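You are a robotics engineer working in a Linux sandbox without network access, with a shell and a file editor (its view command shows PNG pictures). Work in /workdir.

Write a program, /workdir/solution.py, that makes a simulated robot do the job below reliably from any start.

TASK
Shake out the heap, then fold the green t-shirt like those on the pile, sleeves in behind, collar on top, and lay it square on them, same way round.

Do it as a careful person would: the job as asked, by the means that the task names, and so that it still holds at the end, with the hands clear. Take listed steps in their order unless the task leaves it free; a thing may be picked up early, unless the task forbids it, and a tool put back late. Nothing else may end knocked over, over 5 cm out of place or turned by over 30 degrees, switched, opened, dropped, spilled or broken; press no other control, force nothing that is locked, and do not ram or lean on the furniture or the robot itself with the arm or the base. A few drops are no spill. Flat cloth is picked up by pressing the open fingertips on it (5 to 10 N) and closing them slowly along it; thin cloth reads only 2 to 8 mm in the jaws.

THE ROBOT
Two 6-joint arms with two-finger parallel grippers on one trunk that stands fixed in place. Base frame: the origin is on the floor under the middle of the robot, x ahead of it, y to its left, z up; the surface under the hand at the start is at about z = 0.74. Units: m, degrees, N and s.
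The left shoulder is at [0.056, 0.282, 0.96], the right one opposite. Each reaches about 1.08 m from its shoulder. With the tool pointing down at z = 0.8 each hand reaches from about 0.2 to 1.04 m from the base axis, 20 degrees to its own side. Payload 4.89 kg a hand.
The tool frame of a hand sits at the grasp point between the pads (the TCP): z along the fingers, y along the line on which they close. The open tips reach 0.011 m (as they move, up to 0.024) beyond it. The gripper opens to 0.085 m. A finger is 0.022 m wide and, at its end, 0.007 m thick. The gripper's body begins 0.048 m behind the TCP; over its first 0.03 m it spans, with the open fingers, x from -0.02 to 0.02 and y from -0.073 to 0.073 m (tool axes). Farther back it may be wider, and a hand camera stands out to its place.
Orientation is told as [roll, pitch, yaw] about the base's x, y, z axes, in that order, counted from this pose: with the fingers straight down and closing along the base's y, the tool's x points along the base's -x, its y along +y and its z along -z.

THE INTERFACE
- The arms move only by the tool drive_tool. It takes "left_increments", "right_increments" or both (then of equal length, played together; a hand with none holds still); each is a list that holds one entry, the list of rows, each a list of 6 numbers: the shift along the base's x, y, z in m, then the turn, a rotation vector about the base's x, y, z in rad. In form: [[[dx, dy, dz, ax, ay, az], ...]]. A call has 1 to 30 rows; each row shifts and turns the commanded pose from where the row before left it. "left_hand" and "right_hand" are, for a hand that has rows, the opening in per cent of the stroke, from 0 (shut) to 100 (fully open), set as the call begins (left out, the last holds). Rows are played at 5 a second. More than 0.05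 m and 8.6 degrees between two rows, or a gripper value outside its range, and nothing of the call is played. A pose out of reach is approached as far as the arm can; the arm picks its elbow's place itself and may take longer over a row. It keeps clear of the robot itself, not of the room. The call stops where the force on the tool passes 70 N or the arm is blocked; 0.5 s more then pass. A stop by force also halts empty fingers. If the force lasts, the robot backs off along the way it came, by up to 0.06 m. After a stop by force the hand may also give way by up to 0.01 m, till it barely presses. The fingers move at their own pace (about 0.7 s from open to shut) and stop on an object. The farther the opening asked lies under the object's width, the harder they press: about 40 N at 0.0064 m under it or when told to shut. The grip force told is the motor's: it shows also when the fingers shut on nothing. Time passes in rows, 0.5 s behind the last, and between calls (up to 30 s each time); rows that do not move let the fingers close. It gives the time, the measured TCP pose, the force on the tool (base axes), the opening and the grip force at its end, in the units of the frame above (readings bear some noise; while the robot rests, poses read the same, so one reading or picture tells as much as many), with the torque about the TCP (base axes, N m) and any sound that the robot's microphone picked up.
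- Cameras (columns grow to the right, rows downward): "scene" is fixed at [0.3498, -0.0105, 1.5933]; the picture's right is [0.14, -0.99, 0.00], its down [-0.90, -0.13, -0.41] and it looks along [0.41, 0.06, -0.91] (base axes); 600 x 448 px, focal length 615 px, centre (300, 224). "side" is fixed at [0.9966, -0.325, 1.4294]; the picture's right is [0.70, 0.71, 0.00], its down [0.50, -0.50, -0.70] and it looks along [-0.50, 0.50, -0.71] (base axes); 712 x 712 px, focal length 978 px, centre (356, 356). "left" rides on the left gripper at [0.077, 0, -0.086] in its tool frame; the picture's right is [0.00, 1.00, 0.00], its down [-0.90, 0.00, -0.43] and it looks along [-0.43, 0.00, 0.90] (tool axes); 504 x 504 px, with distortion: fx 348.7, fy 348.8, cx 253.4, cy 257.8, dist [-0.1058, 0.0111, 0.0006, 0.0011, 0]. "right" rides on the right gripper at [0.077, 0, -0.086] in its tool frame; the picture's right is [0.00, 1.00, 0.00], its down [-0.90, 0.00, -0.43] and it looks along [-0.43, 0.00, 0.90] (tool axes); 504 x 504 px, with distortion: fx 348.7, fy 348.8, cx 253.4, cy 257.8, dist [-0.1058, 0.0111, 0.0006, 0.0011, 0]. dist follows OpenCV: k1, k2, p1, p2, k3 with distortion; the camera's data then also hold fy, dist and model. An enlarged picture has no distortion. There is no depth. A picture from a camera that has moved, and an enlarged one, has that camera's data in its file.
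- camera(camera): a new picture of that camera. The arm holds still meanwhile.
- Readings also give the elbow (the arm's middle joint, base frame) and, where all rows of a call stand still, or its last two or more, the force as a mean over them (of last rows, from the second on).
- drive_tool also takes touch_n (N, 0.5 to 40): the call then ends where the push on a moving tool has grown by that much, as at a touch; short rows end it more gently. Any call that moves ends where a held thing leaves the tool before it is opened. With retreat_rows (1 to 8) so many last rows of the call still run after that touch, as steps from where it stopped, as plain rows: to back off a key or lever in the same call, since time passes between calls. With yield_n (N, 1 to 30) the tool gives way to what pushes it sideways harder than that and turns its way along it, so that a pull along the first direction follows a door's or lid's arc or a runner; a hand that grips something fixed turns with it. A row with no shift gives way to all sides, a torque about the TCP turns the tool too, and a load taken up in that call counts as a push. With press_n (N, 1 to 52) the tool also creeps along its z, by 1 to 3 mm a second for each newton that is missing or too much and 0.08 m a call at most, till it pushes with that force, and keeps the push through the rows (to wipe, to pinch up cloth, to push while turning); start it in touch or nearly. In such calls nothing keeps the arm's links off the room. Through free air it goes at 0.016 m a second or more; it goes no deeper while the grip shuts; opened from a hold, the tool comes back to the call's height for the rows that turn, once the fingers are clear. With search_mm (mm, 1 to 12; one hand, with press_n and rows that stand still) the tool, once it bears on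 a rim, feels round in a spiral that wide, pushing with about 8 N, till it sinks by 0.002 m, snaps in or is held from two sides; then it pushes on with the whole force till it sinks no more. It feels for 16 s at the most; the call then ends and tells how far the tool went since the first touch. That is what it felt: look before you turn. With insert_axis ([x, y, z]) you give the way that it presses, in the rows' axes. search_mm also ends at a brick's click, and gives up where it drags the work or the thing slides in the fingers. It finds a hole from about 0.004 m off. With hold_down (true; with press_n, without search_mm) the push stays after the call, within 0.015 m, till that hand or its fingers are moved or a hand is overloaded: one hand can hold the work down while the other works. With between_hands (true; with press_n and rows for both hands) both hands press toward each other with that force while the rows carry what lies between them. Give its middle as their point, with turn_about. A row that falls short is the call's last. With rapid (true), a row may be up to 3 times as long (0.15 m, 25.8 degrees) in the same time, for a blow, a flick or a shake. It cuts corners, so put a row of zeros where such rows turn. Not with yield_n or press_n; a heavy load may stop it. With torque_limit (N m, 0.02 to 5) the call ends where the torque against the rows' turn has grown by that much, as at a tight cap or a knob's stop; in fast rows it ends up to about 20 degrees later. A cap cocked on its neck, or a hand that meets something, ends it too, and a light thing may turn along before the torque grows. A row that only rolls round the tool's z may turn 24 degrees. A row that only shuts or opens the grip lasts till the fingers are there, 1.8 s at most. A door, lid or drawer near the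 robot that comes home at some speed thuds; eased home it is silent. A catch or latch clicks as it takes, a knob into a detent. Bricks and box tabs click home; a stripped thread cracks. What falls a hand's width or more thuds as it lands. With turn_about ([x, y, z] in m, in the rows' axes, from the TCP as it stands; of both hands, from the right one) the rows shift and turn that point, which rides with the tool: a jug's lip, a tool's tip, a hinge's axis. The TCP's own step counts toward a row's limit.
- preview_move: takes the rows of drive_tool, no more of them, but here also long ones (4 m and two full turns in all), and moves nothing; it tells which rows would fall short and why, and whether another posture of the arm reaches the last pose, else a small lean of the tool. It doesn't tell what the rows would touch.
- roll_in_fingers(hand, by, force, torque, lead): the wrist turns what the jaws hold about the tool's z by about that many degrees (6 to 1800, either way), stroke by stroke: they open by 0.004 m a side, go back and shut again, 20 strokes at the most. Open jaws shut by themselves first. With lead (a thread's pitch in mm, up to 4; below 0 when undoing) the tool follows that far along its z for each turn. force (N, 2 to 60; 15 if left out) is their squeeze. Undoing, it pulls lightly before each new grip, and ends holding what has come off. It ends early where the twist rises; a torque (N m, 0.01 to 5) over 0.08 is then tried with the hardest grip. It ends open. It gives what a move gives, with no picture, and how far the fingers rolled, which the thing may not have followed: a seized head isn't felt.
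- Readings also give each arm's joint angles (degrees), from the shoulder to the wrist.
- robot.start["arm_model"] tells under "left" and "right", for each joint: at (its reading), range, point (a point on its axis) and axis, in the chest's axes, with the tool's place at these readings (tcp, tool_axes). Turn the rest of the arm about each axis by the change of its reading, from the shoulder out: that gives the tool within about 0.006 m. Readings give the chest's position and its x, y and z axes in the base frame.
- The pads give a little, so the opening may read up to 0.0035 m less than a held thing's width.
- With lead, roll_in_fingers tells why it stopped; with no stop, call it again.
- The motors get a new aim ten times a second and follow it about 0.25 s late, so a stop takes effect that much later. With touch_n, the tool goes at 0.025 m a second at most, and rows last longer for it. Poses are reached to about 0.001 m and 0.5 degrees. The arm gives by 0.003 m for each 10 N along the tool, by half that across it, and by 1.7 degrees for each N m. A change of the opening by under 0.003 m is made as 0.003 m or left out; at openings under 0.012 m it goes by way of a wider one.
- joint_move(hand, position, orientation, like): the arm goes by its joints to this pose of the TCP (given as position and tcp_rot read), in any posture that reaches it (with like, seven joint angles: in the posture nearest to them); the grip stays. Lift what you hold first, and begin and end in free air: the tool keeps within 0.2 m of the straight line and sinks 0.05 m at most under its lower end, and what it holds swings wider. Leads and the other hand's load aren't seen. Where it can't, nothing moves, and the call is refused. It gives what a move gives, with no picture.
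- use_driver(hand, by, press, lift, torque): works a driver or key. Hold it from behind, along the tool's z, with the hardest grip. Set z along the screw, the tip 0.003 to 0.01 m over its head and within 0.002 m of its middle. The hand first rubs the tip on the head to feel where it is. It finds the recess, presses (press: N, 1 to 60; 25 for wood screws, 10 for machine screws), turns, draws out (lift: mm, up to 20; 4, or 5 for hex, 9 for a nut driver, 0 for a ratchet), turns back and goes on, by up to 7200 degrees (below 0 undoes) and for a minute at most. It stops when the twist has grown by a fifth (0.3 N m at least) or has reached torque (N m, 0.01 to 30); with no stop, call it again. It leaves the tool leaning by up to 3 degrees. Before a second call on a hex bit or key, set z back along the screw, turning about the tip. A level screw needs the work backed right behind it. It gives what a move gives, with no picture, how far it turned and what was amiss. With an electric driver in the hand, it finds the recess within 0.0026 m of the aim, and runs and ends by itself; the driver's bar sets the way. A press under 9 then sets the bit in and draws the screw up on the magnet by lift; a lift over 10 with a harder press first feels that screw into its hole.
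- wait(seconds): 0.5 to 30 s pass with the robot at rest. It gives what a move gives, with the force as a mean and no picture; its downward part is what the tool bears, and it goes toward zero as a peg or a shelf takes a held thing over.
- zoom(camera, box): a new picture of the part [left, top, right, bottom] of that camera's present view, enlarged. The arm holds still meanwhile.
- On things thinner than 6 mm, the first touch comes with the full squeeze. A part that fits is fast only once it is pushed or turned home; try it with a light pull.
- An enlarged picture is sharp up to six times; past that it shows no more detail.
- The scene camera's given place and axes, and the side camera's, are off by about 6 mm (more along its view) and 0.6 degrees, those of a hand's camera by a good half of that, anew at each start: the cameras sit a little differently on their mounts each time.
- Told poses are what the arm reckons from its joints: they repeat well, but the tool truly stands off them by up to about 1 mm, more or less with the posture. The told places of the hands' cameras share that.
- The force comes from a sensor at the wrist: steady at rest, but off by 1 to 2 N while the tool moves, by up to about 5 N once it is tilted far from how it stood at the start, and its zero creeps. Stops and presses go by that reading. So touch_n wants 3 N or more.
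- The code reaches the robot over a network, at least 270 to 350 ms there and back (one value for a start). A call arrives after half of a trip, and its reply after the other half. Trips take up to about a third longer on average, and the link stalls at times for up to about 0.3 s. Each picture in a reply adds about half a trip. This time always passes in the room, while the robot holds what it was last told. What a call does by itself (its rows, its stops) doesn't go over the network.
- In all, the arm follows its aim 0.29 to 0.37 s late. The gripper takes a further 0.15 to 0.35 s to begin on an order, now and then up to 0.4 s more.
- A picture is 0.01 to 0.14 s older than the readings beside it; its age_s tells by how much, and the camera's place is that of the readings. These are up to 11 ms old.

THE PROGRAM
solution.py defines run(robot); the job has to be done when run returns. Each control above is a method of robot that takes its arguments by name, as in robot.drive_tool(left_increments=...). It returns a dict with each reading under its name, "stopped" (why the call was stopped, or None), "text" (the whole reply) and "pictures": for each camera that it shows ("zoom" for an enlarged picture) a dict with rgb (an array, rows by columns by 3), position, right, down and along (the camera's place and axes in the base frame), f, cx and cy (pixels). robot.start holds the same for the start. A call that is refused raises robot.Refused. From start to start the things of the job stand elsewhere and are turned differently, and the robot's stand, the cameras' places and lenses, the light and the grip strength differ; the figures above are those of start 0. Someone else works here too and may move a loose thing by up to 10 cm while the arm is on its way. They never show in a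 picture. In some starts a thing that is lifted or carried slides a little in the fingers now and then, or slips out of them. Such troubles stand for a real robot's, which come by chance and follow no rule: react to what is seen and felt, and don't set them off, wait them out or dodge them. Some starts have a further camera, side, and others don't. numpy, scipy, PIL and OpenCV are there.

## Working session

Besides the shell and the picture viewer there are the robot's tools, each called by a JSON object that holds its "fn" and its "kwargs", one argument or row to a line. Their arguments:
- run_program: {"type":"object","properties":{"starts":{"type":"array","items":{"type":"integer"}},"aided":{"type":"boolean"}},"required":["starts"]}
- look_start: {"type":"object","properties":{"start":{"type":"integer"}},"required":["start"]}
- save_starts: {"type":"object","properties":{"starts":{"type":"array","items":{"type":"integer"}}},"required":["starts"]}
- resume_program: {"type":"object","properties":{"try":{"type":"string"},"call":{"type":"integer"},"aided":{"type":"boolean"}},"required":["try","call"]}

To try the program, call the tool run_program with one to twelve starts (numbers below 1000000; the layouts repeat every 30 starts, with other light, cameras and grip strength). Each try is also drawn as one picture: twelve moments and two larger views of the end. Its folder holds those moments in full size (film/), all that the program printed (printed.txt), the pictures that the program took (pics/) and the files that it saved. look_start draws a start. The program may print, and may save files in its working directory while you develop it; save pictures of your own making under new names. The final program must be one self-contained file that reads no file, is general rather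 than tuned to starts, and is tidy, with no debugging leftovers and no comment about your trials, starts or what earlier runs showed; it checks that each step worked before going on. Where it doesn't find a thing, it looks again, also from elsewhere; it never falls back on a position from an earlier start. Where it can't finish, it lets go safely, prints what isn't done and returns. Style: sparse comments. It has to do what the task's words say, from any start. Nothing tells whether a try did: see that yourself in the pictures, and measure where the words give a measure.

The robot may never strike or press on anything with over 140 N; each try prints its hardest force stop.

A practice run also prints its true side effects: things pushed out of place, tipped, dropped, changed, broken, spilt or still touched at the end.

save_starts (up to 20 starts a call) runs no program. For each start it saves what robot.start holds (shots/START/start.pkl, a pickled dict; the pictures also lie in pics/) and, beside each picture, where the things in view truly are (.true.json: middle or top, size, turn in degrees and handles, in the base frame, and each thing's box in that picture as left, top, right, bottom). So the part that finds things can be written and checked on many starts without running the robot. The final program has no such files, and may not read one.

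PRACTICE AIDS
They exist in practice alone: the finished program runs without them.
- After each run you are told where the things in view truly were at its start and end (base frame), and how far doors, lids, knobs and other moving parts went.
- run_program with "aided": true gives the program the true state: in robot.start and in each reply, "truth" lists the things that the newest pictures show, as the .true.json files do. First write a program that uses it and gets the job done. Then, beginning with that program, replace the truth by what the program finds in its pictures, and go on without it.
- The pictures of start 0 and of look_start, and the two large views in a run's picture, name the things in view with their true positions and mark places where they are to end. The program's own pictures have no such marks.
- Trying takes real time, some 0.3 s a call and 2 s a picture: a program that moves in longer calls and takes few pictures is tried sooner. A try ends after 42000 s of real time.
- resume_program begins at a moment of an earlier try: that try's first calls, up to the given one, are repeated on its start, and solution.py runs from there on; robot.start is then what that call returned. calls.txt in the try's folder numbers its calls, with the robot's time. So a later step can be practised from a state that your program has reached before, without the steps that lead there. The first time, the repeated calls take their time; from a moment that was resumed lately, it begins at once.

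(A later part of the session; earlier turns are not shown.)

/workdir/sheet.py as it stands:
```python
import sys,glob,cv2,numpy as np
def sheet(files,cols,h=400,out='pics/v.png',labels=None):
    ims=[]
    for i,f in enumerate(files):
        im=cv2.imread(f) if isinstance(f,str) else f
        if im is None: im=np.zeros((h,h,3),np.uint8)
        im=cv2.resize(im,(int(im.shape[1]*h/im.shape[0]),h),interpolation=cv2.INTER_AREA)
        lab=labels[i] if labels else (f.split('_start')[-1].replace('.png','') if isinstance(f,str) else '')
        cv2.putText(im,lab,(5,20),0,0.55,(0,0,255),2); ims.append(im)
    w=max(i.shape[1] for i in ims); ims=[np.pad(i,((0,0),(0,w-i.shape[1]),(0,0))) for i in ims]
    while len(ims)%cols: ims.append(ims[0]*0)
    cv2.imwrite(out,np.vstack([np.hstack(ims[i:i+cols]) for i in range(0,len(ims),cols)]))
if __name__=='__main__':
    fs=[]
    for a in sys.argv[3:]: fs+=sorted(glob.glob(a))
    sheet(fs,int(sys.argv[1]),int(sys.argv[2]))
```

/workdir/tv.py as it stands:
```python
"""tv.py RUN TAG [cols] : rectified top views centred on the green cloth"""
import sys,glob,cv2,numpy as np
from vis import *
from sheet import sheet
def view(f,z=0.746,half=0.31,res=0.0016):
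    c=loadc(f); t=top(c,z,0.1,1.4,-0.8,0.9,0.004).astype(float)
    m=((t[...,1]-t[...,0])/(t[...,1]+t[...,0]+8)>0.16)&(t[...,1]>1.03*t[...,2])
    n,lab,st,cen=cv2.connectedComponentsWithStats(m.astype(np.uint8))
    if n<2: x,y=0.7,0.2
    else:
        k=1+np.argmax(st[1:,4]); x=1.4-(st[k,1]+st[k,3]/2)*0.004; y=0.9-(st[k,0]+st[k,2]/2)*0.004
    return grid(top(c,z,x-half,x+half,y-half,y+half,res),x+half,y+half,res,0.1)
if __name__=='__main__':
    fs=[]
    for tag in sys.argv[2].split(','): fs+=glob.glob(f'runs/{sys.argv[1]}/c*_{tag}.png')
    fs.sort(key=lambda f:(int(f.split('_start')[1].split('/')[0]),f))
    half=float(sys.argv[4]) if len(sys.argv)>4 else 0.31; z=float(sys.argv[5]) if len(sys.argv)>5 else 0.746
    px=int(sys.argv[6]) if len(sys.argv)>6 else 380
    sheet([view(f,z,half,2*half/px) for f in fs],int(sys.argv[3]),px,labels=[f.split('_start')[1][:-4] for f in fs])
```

View /workdir/pics/v.png

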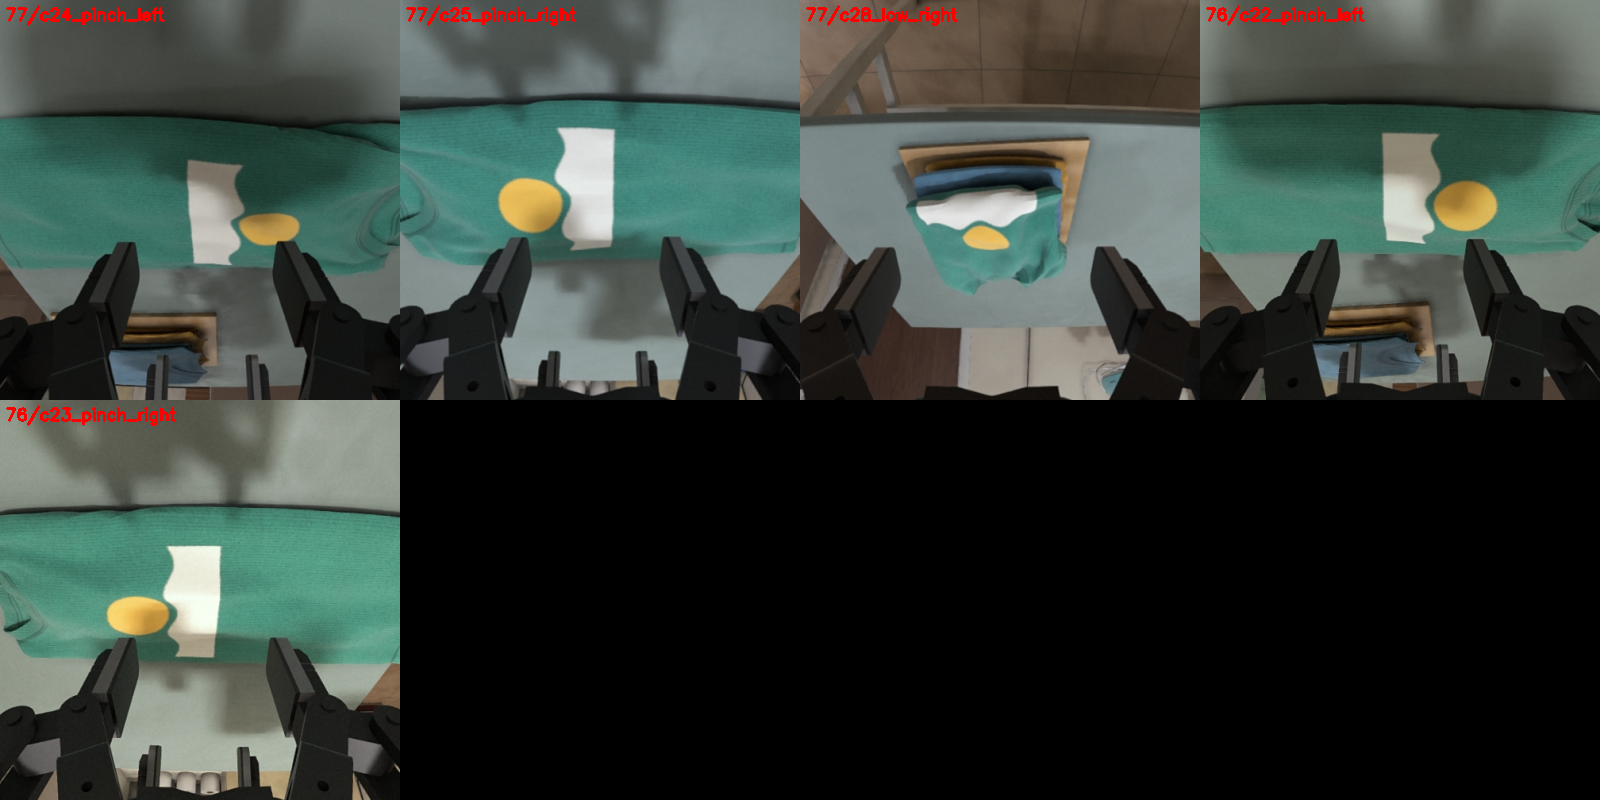

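```bash
cd /workdir && export OMP_NUM_THREADS=1 && for d in 016_start77 015_start31 013_start2 013_start3 014_start5 016_start66 016_start76 016_start60 016_start62; do echo == $d; grep -A1 -E "cam c.*_(half|strip)_left" runs/$d/log.txt | grep own | tail -2; grep -E "stack.pinch n=1 " runs/$d/log.txt | cut -c1-200; done; python3 sheet.py 3 520 'runs/016_start77/film/10*.png' 'runs/016_start77/film/09*.png' 'runs/016_start77/film/11*.png'
```

```text
== 016_start77
      own [[0.583, 0.037, 0.746], [0.578, -0.116, 0.742], [0.885, -0.12, 0.741], [0.887, 0.012, 0.75]] neck [0.997, 0.033, 0.742] top 0.773
      own [[0.586, 0.035, 0.742], [0.581, -0.003, 0.745], [0.906, -0.012, 0.741], [0.888, 0.009, 0.748]] neck [1.0, 0.015, 0.742] top 0.776
82 stack.pinch n=1 t=174.2 r=4982 | [0.796, 0.087, 0.747, 1, -17, -89] F[-1.6, 1.7, 6.8] op3.9 | [0.797, -0.026, 0.75, 0, 17, 92] F[-2.2, 0.0, 8.5] op7.3 
85 stack.pinch n=1 t=182.3 r=5424 | [0.796, 0.088, 0.747, 1, -16, -89] F[-1.8, 1.4, 8.4] op3.9 | [0.797, -0.026, 0.75, -1, 18, 92] F[-1.7, -0.1, 8.7] op7.3 
== 015_start31
      own [[0.638, 0.155, 0.743], [0.622, -0.023, 0.742], [0.946, -0.055, 0.741], [0.943, 0.122, 0.741]] neck [1.045, 0.137, 0.742] top 0.77
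      own [[0.648, 0.146, 0.742], [0.64, 0.114, 0.742], [0.958, 0.086, 0.743], [0.942, 0.121, 0.741]] neck [1.046, 0.125, 0.742] top 0.778
84 stack.pinch n=1 t=183.7 r=5346 | [0.839, 0.184, 0.75, 1, -20, -88] F[-2.4, -0.5, 9.4] op7.5 | [0.843, 0.083, 0.747, -1, 17, 92] F[-1.3, 1.1, 8.4] op4.5 
87 stack.pinch n=1 t=191.7 r=5748 | [0.839, 0.185, 0.75, 1, -22, -88] F[-1.5, 0.1, 8.7] op7.3 | [0.843, 0.081, 0.747, -1, 16, 92] F[-0.4, 1.9, 10.1] op4.5 
== 013_start2
      own [[0.475, 0.041, 0.742], [0.488, -0.122, 0.742], [0.794, -0.155, 0.741], [0.795, -0.005, 0.741]] neck [0.892, -0.012, 0.742] top 0.766
      own [[0.48, 0.037, 0.742], [0.484, -0.012, 0.742], [0.812, -0.07, 0.746], [0.796, -0.016, 0.743]] neck [0.899, -0.023, 0.742] top 0.778
272 stack.pinch n=1 t=641.6 r=11265 | [0.699, 0.037, 0.749, -1, -21, -94] F[0.1, -1.1, 9.6] op7.3 | [0.693, -0.057, 0.747, 2, 20, 86] F[0.6, 0.7, 8.3] op4.0 
275 stack.pinch n=1 t=649.9 r=11561 | [0.699, 0.037, 0.749, -1, -22, -94] F[1.8, -0.2, 9.8] op7.3 | [0.693, -0.059, 0.748, 1, 19, 86] F[-1.4, 0.0, 8.7] op4.5 
== 013_start3
      own [[0.615, 0.16, 0.742], [0.619, -0.006, 0.742], [0.93, -0.042, 0.741], [0.93, 0.128, 0.741]] neck [1.035, 0.156, 0.753] top 0.771
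      own [[0.617, 0.156, 0.742], [0.62, 0.084, 0.742], [0.946, 0.11, 0.741], [0.928, 0.126, 0.741]] neck [1.037, 0.146, 0.742] top 0.774
79 stack.pinch n=1 t=166.5 r=3764 | [0.838, 0.184, 0.749, 1, -20, -88] F[-1.0, 0.8, 8.1] op5.2 | [0.842, 0.081, 0.748, 0, 17, 92] F[-1.7, 0.6, 8.3] op4.4 
82 stack.pinch n=1 t=175.0 r=3947 | [0.838, 0.184, 0.749, 1, -22, -88] F[-1.4, 0.7, 8.5] op5.2 | [0.842, 0.08, 0.748, -1, 17, 92] F[-2.5, 1.6, 9.9] op6.8 
== 014_start5
      own [[0.477, 0.025, 0.742], [0.476, -0.14, 0.745], [0.804, -0.126, 0.741], [0.799, 0.011, 0.741]] neck [0.899, 0.008, 0.742] top 0.763
      own [[0.478, 0.02, 0.742], [0.479, -0.043, 0.751], [0.805, -0.036, 0.743], [0.798, 0.009, 0.741]] neck [0.899, -0.003, 0.742] top 0.768
68 stack.pinch n=1 t=138.2 r=2818 | [0.696, 0.048, 0.748, 1, -18, -89] F[-1.6, 0.0, 8.3] op6.8 | [0.698, -0.058, 0.749, 0, 18, 91] F[-1.4, -0.8, 9.4] op4.4 
71 stack.pinch n=1 t=147.8 r=3348 | [0.696, 0.049, 0.748, 1, -20, -89] F[-0.5, 1.5, 8.5] op6.8 | [0.699, -0.06, 0.749, 0, 17, 91] F[-0.8, -0.7, 8.5] op7.6 
== 016_start66
      own [[0.463, 0.036, 0.745], [0.473, -0.134, 0.745], [0.833, -0.118, 0.75], [0.796, -0.017, 0.741]] neck [0.888, 0.006, 0.742] top 0.765
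      own [[0.464, 0.033, 0.742], [0.478, -0.023, 0.742], [0.803, -0.01, 0.749], [0.796, -0.021, 0.741]] neck [0.888, -0.006, 0.742] top 0.768
73 stack.pinch n=1 t=148.2 r=4247 | [0.693, 0.056, 0.748, 0, -20, -91] F[-0.7, -1.6, 8.6] op4.8 | [0.692, -0.041, 0.749, 1, 20, 89] F[0.3, 0.5, 9.1] op6.4 
76 stack.pinch n=1 t=155.3 r=4630 | [0.694, 0.058, 0.747, 0, -18, -91] F[0.9, -1.0, 9.6] op7.2 | [0.692, -0.04, 0.749, 1, 21, 89] F[0.5, -1.6, 8.9] op6.4 
236 stack.pinch n=1 t=527.6 r=10715 | [0.688, 0.061, 0.749, 0, -17, -91] F[-1.2, 0.0, 9.3] op8.4 | [0.685, -0.05, 0.748, 0, 17, 89] F[-0.6, -0.6, 8.2] op8.0 
== 016_start76
      own [[0.617, 0.214, 0.742], [0.61, 0.052, 0.743], [0.925, -0.043, 0.746], [0.936, 0.178, 0.741]] neck [1.032, 0.186, 0.742] top 0.763
      own [[0.619, 0.207, 0.742], [0.613, 0.147, 0.742], [0.942, 0.148, 0.744], [0.936, 0.177, 0.741]] neck [1.03, 0.17, 0.742] top 0.772
71 stack.pinch n=1 t=156.7 r=4678 | [0.833, 0.226, 0.749, 0, -19, -91] F[-2.4, -0.5, 9.0] op8.0 | [0.832, 0.122, 0.748, 1, 18, 90] F[-0.9, 0.6, 8.6] op7.6 
== 016_start60
      own [[0.478, 0.104, 0.742], [0.472, -0.063, 0.742], [0.814, -0.066, 0.741], [0.804, 0.056, 0.741]] neck [0.898, 0.08, 0.742] top 0.764
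      own [[0.478, 0.102, 0.742], [0.484, 0.038, 0.741], [0.805, 0.041, 0.751], [0.8, 0.053, 0.741]] neck [0.896, 0.069, 0.742] top 0.771
82 stack.pinch n=1 t=176.2 r=5450 | [0.692, 0.132, 0.749, 0, -18, -91] F[-0.2, -1.1, 9.2] op6.7 | [0.689, 0.028, 0.749, 1, 18, 89] F[1.0, -0.6, 9.0] op6.7 
== 016_start62
      own [[0.479, 0.032, 0.742], [0.478, -0.133, 0.742], [0.791, -0.139, 0.745], [0.805, -0.002, 0.741]] neck [0.902, 0.011, 0.742] top 0.769
      own [[0.48, 0.031, 0.742], [0.482, -0.048, 0.742], [0.802, -0.042, 0.749], [0.804, -0.003, 0.741]] neck [0.902, -0.003, 0.742] top 0.772
86 stack.pinch n=1 t=182.3 r=5411 | [0.701, 0.055, 0.749, 0, -18, -91] F[0.3, 0.2, 8.8] op6.5 | [0.699, -0.052, 0.749, 0, 18, 89] F[3.1, -0.2, 7.8] op7.2 
```

View /workdir/pics/v.png

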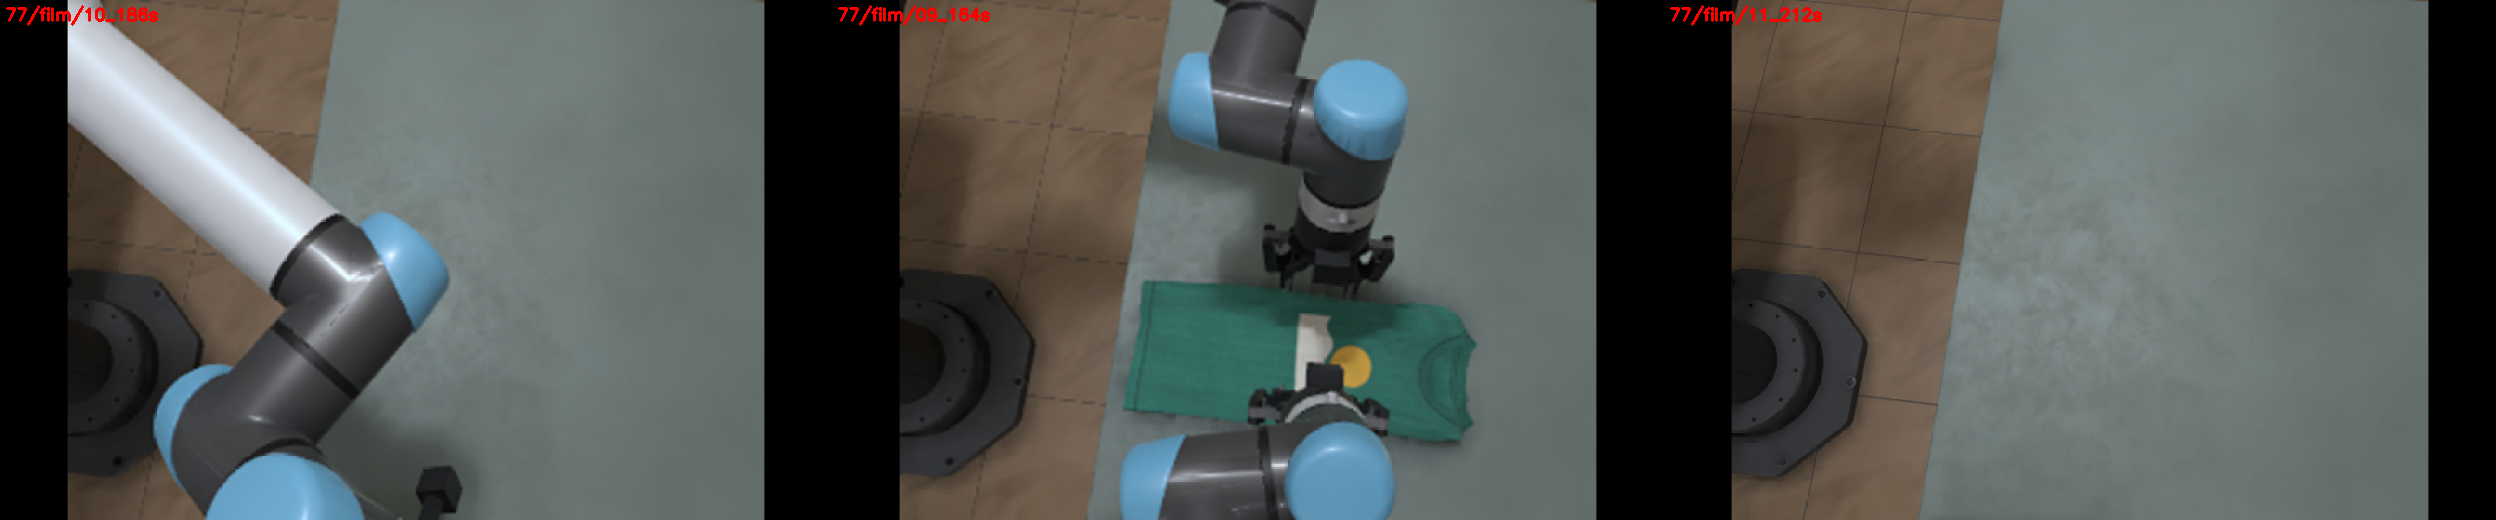

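```bash
cd /workdir && export OMP_NUM_THREADS=1 && grep -E "cam |PRINT|FAULT" runs/016_start78/log.txt | grep -v pinch | awk '{printf "%s ", $3; if ($1=="PRINT"||$1=="FAULT") print $0}'; echo; python3 tv.py '016_start78' flat_left,lay_left,mishap_left,half_left,strip_left 7 0.36 0.746 270
```

```text
{('fold_side', c01_survey_right c02_survey_right c03_survey_right c04_heap_left c05_heap_left c08_lay_left c11_flat_left c12_flat_left c15_half_left (['right'], FAULT fold_side (['right'], 0.35)
again: PRINT Trying again: the cloth slipped out of the fingers
c18_mishap_left c21_strip_left c24_lay_left c27_lay_left c30_lay_left c33_lay_left c34_lay_left c37_lay_left c38_lay_left c41_lay_left c42_lay_left c45_lay_left c48_lay_left c51_lay_left c54_lay_left c57_lay_left c60_lay_left c63_lay_left c66_lay_left c67_lay_left c70_lay_left c73_lay_left c74_lay_left c77_lay_left c80_lay_left c81_lay_left c84_lay_left c87_lay_left c88_lay_left c91_lay_left c94_lay_left c95_lay_left c98_lay_left c101_lay_left c102_lay_left c105_lay_left c108_lay_left c109_lay_left c112_lay_left the PRINT undone: the shirt is not folded
c115_low_right 
```

View /workdir/pics/v.png

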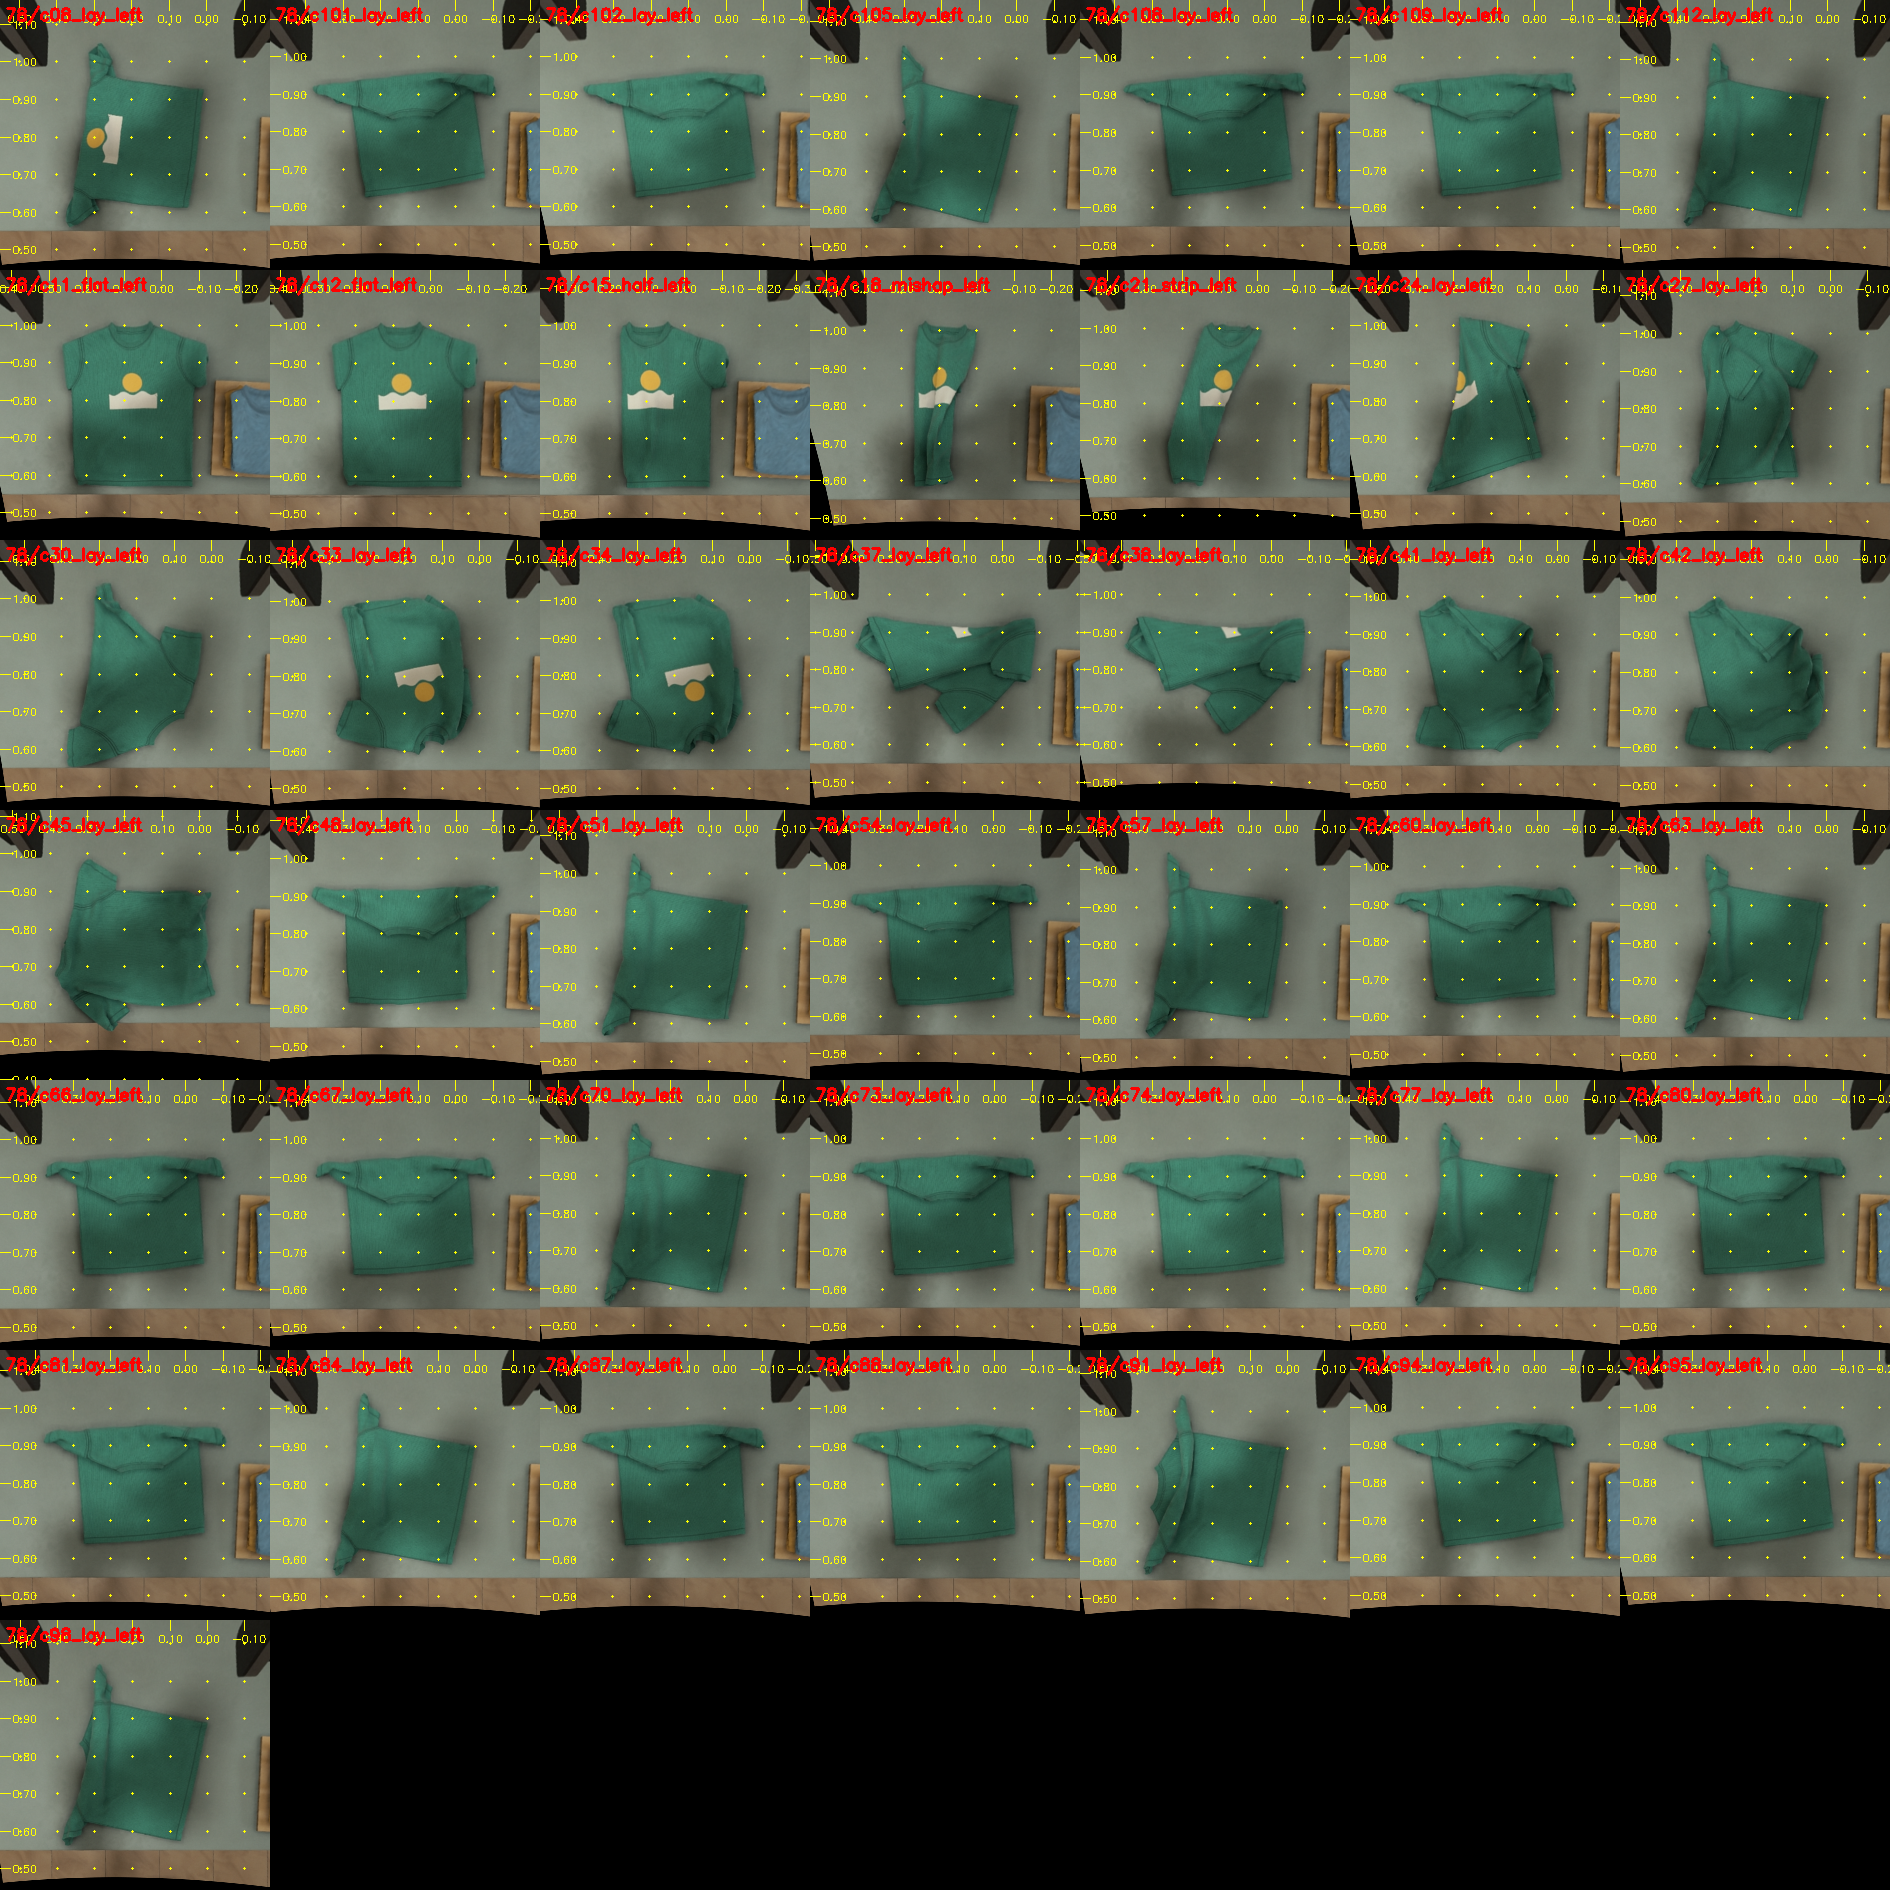

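```bash
cd /workdir && export OMP_NUM_THREADS=1 && grep -A1 -E "cam c(08|11|45|48|51|54)_" runs/016_start78/log.txt; cat > /tmp/l2.py <<'EOF'
import glob,sys
sys.path.insert(0,'/workdir')
from tv import view
from sheet import sheet
fs=[]
for d in sorted(glob.glob('runs/01[3456]_start*')):
    L=sorted(glob.glob(d+'/c*_lay_left.png'),key=lambda f:int(f.split('/c')[-1].split('_')[0]))
    F=sorted(glob.glob(d+'/c*_flat_left.png'),key=lambda f:int(f.split('/c')[-1].split('_')[0]))
    n=lambda f:int(f.split('/c')[-1].split('_')[0])
    L=[f for f in L if n(f)<n(F[0])]
    if n(L[-1])-n(L[0])>1: fs+=[L[0],L[-1]]
sheet([view(f,0.746,0.33,0.66/240) for f in fs],8,240,labels=[f[5:8]+f.split('_start')[1][:-13] for f in fs])
EOF
python3 /tmp/l2.py
```

```text
23 cam c08_lay_left 
      own [[0.613, 0.059, 0.742], [0.924, 0.017, 0.746], [1.032, 0.287, 0.745], [0.572, 0.367, 0.741]] neck [0.783, 0.25, 0.742] top 0.766
--
34 cam c11_flat_left 
      own [[0.576, 0.223, 0.742], [0.572, -0.073, 0.744], [0.891, -0.091, 0.741], [0.914, 0.213, 0.741]] neck [0.996, 0.085, 0.742] top 0.769
--
166 cam c45_lay_left 
      own [[0.89, -0.013, 0.753], [0.634, -0.027, 0.742], [0.532, 0.249, 0.747], [0.972, 0.313, 0.752]] neck [0.725, 0.375, 0.743] top 0.774
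--
179 cam c48_lay_left 
      own [[0.617, 0.291, 0.742], [0.629, -0.019, 0.749], [0.904, -0.102, 0.745], [0.891, 0.381, 0.743]] neck [0.798, 0.134, 0.748] top 0.767
--
192 cam c51_lay_left 
      own [[0.915, 0.008, 0.742], [0.622, 0.056, 0.742], [0.573, 0.384, 0.745], [1.039, 0.299, 0.741]] neck [0.794, 0.305, 0.742] top 0.782
--
205 cam c54_lay_left 
      own [[0.634, 0.251, 0.745], [0.657, -0.045, 0.75], [0.902, -0.099, 0.741], [0.896, 0.375, 0.742]] neck [0.832, 0.125, 0.748] top 0.772
```

View /workdir/pics/v.png

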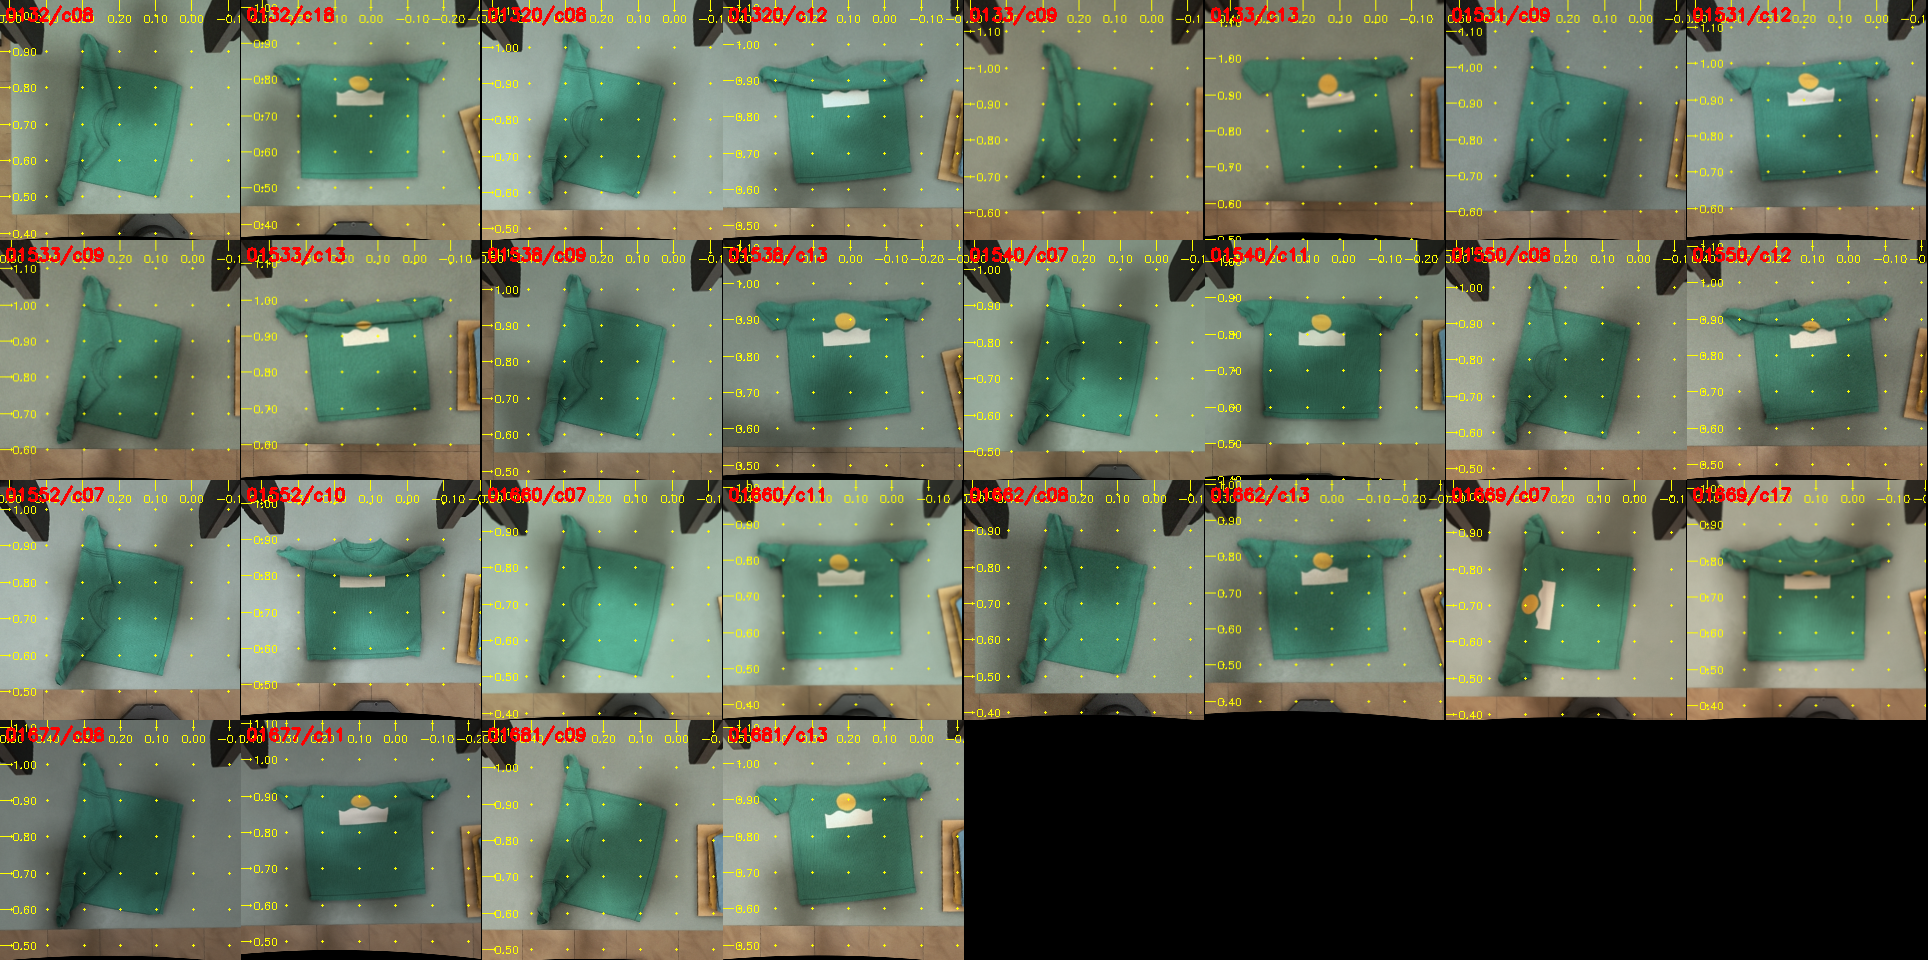

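```bash
cd /workdir && export OMP_NUM_THREADS=1 && grep -v "^      own" runs/016_start73/log.txt | cut -c1-200 | sed -n '68,125p'; ls runs/016_start73/c*.png | sed -n '22,40p' | tr '\n' ' '; python3 sheet.py 4 420 'runs/016_start73/c2[3-9]*.png' 'runs/016_start73/c3[0-4]*.png'
```

```text
67 stack.pinch n=4 t=136.9 r=4067 | [0.75, 0.054, 0.758, 0, -18, -90] F[0.7, 0.3, 1.3] op60.5 | [0.75, -0.059, 0.758, 0, 18, 90] F[-0.1, 0.5, 0.1] op60.5 
68 stack.pinch n=3 t=138.6 r=4114 | [0.75, 0.051, 0.747, 0, -18, -90] F[1.1, -0.2, 0.9] op60.5 | [0.749, -0.055, 0.745, 0, 18, 90] F[0.0, 0.5, 2.1] op60.5 
69 stack.pinch n=1 t=141.8 r=4295 | [0.75, 0.05, 0.749, 0, -19, -90] F[0.2, -0.8, 7.8] op5.3 | [0.751, -0.054, 0.749, 0, 18, 90] F[0.7, 1.0, 9.8] op7.1 
FAULT stack (['left', 'right'], 0.8)
70 stack n=13 t=145.5 r=4515 | [0.782, -0.27, 1.018, 32, -23, -84] F[0.1, 0.8, 0.5] op4.8 | [0.793, -0.374, 1.019, 22, 20, 96] F[0.2, 1.0, -1.4] op6.9 
71 stack n=4 t=147.9 r=4612 | [0.783, -0.269, 1.018, 32, -23, -84] F[0.4, 0.3, 0.5] op39.6 | [0.793, -0.374, 1.018, 22, 20, 96] F[0.0, 1.2, -0.8] op39.6 
72 stack n=4 t=150.4 r=4627 | [0.783, -0.269, 1.018, 32, -23, -84] F[0.7, 0.4, 0.7] op0.0 | [0.793, -0.374, 1.018, 22, 20, 96] F[-0.3, 0.8, -0.6] op0.0 
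73 stack n=3 t=152.0 r=4634 | [0.785, -0.314, 1.017, 36, -25, -83] F[0.5, 0.9, 0.7] op0.0 | [0.797, -0.419, 1.017, 24, 20, 97] F[-0.5, 0.7, -0.7] op0.0 
PRINT Trying again: the cloth slipped out of the fingers
74 put_down.let_go n=3 t=154.2 r=4641 | [0.786, -0.314, 1.017, 36, -25, -83] F[0.9, 1.3, 0.7] op45.3 | [0.797, -0.419, 1.017, 24, 20, 97] F[-0.5, 0.8, -0.6] op44.9 
75 find_shirt n=7 t=156.8 r=4649 | [0.657, 0.06, 1.197, -2, -8, 0] F[-0.7, 0.3, 0.0] op85.1 | [0.5, -0.33, 1.049, 0, 0, 0] F[0.4, 0.6, 0.5] op44.9 
76 cam c23_mishap_left 
77 find_shirt n=2 t=158.9 r=4657 | [0.566, -0.055, 1.269, 13, -28, 0] F[0.6, -0.1, 0.8] op85.1 | [0.5, -0.33, 1.05, 0, 0, 0] F[0.3, 0.0, 0.3] op44.9 
78 cam c24_mishap_left 
79 shake_out.pinch n=4 t=161.7 r=4668 | [0.782, -0.218, 0.908, 30, 3, 12] F[-0.6, 0.6, 0.0] op42.3 | [0.848, -0.455, 0.904, 0, 0, 33] F[0.2, 0.8, 0.7] op42.1 
80 cam c25_pinch_left 
81 cam c26_pinch_right 
82 shake_out.pinch n=5 t=164.9 r=4749 | [0.784, -0.22, 0.757, 29, 6, 12] F[-0.3, 1.9, 3.2] op42.3 | [0.848, -0.455, 0.751, 0, 0, 33] F[0.5, 0.1, 0.4] op42.1 
83 shake_out.pinch n=3 t=166.5 r=4855 | [0.784, -0.219, 0.754, 29, 5, 12] F[-0.2, 2.4, 5.4] op42.3 | [0.848, -0.455, 0.74, 0, 0, 33] F[-0.3, 0.2, 3.8] op42.1 
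84 shake_out.pinch n=1 t=169.2 r=5072 | [0.785, -0.219, 0.753, 29, 6, 12] F[-1.6, -0.2, 6.8] op3.2 | [0.848, -0.455, 0.742, 0, 0, 33] F[-0.8, 0.5, 6.7] op0.0 
85 shake_out.pinch n=6 t=172.7 r=5361 | [0.785, -0.219, 0.753, 29, 6, 12] F[-1.0, 0.2, 6.8] op3.2 | [0.848, -0.455, 0.749, 0, 0, 33] F[-0.1, 0.2, 0.8] op50.4 
86 shake_out.pinch n=3 t=174.3 r=5467 | [0.785, -0.219, 0.753, 29, 6, 12] F[-1.3, -0.1, 6.9] op3.2 | [0.848, -0.455, 0.739, 0, 0, 33] F[-1.1, 2.1, 4.0] op50.8 
87 shake_out.pinch n=1 t=176.8 r=5618 | [0.785, -0.219, 0.753, 29, 6, 12] F[-1.0, -0.2, 6.2] op3.2 | [0.849, -0.455, 0.742, 0, 0, 33] F[-1.2, -1.6, 8.2] op0.0 
88 shake_out.pinch n=6 t=180.0 r=5779 | [0.785, -0.219, 0.753, 29, 6, 12] F[-1.4, 0.2, 6.9] op3.2 | [0.847, -0.455, 0.748, 0, 0, 33] F[0.1, 0.1, 1.0] op58.4 
89 shake_out.pinch n=3 t=181.6 r=5843 | [0.785, -0.219, 0.753, 29, 6, 12] F[-1.4, -0.3, 6.7] op3.2 | [0.848, -0.455, 0.74, 0, 0, 33] F[0.0, 0.4, 0.8] op58.4 
90 shake_out.pinch n=1 t=184.5 r=5974 | [0.785, -0.219, 0.753, 29, 6, 12] F[-0.8, -0.5, 6.7] op3.2 | [0.848, -0.455, 0.742, 0, 0, 33] F[-3.6, -0.4, 6.8] op0.0 
PRINT Trying again: the fingers do not get hold of the cloth
91 put_down.let_go n=6 t=187.5 r=6098 | [0.785, -0.217, 0.919, 31, 4, 12] F[0.2, 1.3, -0.4] op45.5 | [0.849, -0.455, 0.909, 0, 0, 33] F[0.6, 0.4, 0.2] op45.5 
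92 find_shirt n=4 t=190.3 r=6118 | [0.595, -0.077, 1.229, 13, -28, 0] F[0.8, -0.3, 0.9] op85.1 | [0.501, -0.331, 1.05, 0, 0, 0] F[0.2, 0.0, 0.3] op45.5 
93 cam c27_mishap_left 
94 shake_out.pinch n=6 t=194.6 r=6130 | [0.787, -0.206, 0.907, 24, -1, 6] F[0.1, 1.1, -0.2] op42.3 | [0.877, -0.43, 0.903, 0, 0, 75] F[0.0, 0.2, 0.2] op42.3 
95 cam c28_pinch_left 
96 cam c29_pinch_right 
PRINT Trying again: the shirt has been moved
97 put_down.let_go n=6 t=198.4 r=6141 | [0.786, -0.205, 1.077, 31, -9, 6] F[-0.5, 0.5, -0.4] op45.3 | [0.876, -0.43, 1.073, 2, 0, 75] F[-0.2, 0.1, 0.2] op45.5 
98 find_shirt n=6 t=200.7 r=6148 | [0.597, -0.073, 1.229, 13, -28, 0] F[0.6, 0.4, 0.4] op85.1 | [0.5, -0.33, 1.049, 0, 0, 0] F[0.8, 0.0, 0.1] op45.5 
99 cam c30_mishap_left 
100 shake_out.pinch n=5 t=203.7 r=6157 | [0.788, -0.206, 0.906, 24, 0, 7] F[-0.5, 0.8, 0.1] op42.1 | [0.878, -0.432, 0.903, 0, 0, 70] F[0.0, 0.5, 0.4] op42.3 
101 cam c31_pinch_left 
102 cam c32_pinch_right 
PRINT Trying again: the shirt has been moved
103 put_down.let_go n=6 t=207.2 r=6170 | [0.787, -0.204, 1.075, 31, -9, 7] F[-0.5, 0.5, -0.3] op44.9 | [0.877, -0.432, 1.073, 2, -1, 70] F[0.4, 0.1, -0.2] op45.5 
104 find_shirt n=5 t=209.4 r=6174 | [0.596, -0.074, 1.23, 13, -28, 0] F[0.8, 0.0, 0.7] op84.9 | [0.5, -0.33, 1.051, 1, 0, 0] F[0.4, 0.4, 0.2] op45.5 
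105 cam c33_mishap_left 
106 shake_out.pinch n=4 t=212.7 r=6185 | [0.87, -0.225, 0.909, 37, -15, -20] F[0.0, 1.0, 0.2] op41.6 | [0.868, -0.448, 0.902, 0, 0, 25] F[0.1, 0.6, 0.1] op42.3 
107 cam c34_pinch_left 
108 cam c35_pinch_right 
109 shake_out.pinch n=5 t=215.8 r=6211 | [0.87, -0.226, 0.758, 38, -15, -20] F[-0.4, 0.7, 1.4] op41.6 | [0.867, -0.448, 0.752, 0, 0, 25] F[0.2, 0.0, 0.2] op42.3 
110 shake_out.pinch n=3 t=217.4 r=6252 | [0.871, -0.226, 0.754, 38, -15, -20] F[0.1, 1.2, 3.6] op41.6 | [0.867, -0.448, 0.74, 0, 0, 25] F[0.4, 0.5, 1.5] op42.3 
111 shake_out.pinch n=1 t=219.7 r=6328 | [0.871, -0.227, 0.754, 38, -14, -20] F[-2.0, 0.6, 6.4] op3.9 | [0.868, -0.448, 0.742, 0, 0, 25] F[-0.9, 0.4, 6.7] op0.0 
112 shake_out.pinch n=6 t=222.3 r=6417 | [0.872, -0.227, 0.754, 38, -15, -20] F[-1.7, 1.5, 6.3] op3.9 | [0.867, -0.448, 0.748, 0, 0, 25] F[-0.1, 0.1, 0.6] op49.9 
113 shake_out.pinch n=3 t=224.0 r=6464 | [0.872, -0.227, 0.754, 38, -15, -20] F[-1.7, 1.3, 6.2] op3.9 | [0.868, -0.447, 0.739, 0, 0, 25] F[-1.5, 0.4, 6.0] op49.9 
114 shake_out.pinch n=1 t=227.2 r=6567 | [0.872, -0.227, 0.754, 38, -15, -20] F[-1.6, 0.8, 6.2] op3.9 | [0.868, -0.448, 0.742, 0, 0, 25] F[-0.3, 0.2, 6.9] op0.0 
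115 shake_out.pinch n=6 t=229.9 r=6658 | [0.872, -0.227, 0.754, 39, -16, -20] F[-1.3, 1.8, 7.3] op3.7 | [0.868, -0.448, 0.748, 0, 0, 25] F[0.4, -0.2, 0.9] op58.4 
116 shake_out.pinch n=3 t=231.5 r=6713 | [0.872, -0.227, 0.754, 39, -16, -20] F[-0.9, 2.3, 6.9] op3.7 | [0.868, -0.448, 0.743, 0, 0, 25] F[0.1, -0.1, 1.2] op58.4 
117 shake_out.pinch n=1 t=233.7 r=6797 | [0.872, -0.227, 0.754, 39, -16, -20] F[-1.0, 2.0, 6.7] op3.7 | [0.867, -0.448, 0.742, 0, 0, 25] F[-0.4, 0.1, 3.9] op0.0 
PRINT Trying again: the fingers do not get hold of the cloth
118 put_down.let_go n=6 t=237.3 r=6960 | [0.872, -0.226, 0.921, 39, -16, -20] F[-0.6, 1.0, 0.2] op45.5 | [0.867, -0.448, 0.91, 0, 0, 25] F[-0.2, -0.3, 0.4] op45.3 
runs/016_start73/c22_pinch_right.png runs/016_start73/c23_mishap_left.png runs/016_start73/c24_mishap_left.png runs/016_start73/c25_pinch_left.png runs/016_start73/c26_pinch_right.png runs/016_start73/c27_mishap_left.png runs/016_start73/c28_pinch_left.png runs/016_start73/c29_pinch_right.png runs/016_start73/c30_mishap_left.png runs/016_start73/c31_pinch_left.png runs/016_start73/c32_pinch_right.png runs/016_start73/c33_mishap_left.png runs/016_start73/c34_pinch_left.png runs/016_start73/c35_pinch_right.png runs/016_start73/c36_mishap_left.png runs/016_start73/c37_pinch_left.png runs/016_start73/c38_pinch_right.png runs/016_start73/c39_mishap_left.png runs/016_start73/c40_pinch_left.png 
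```

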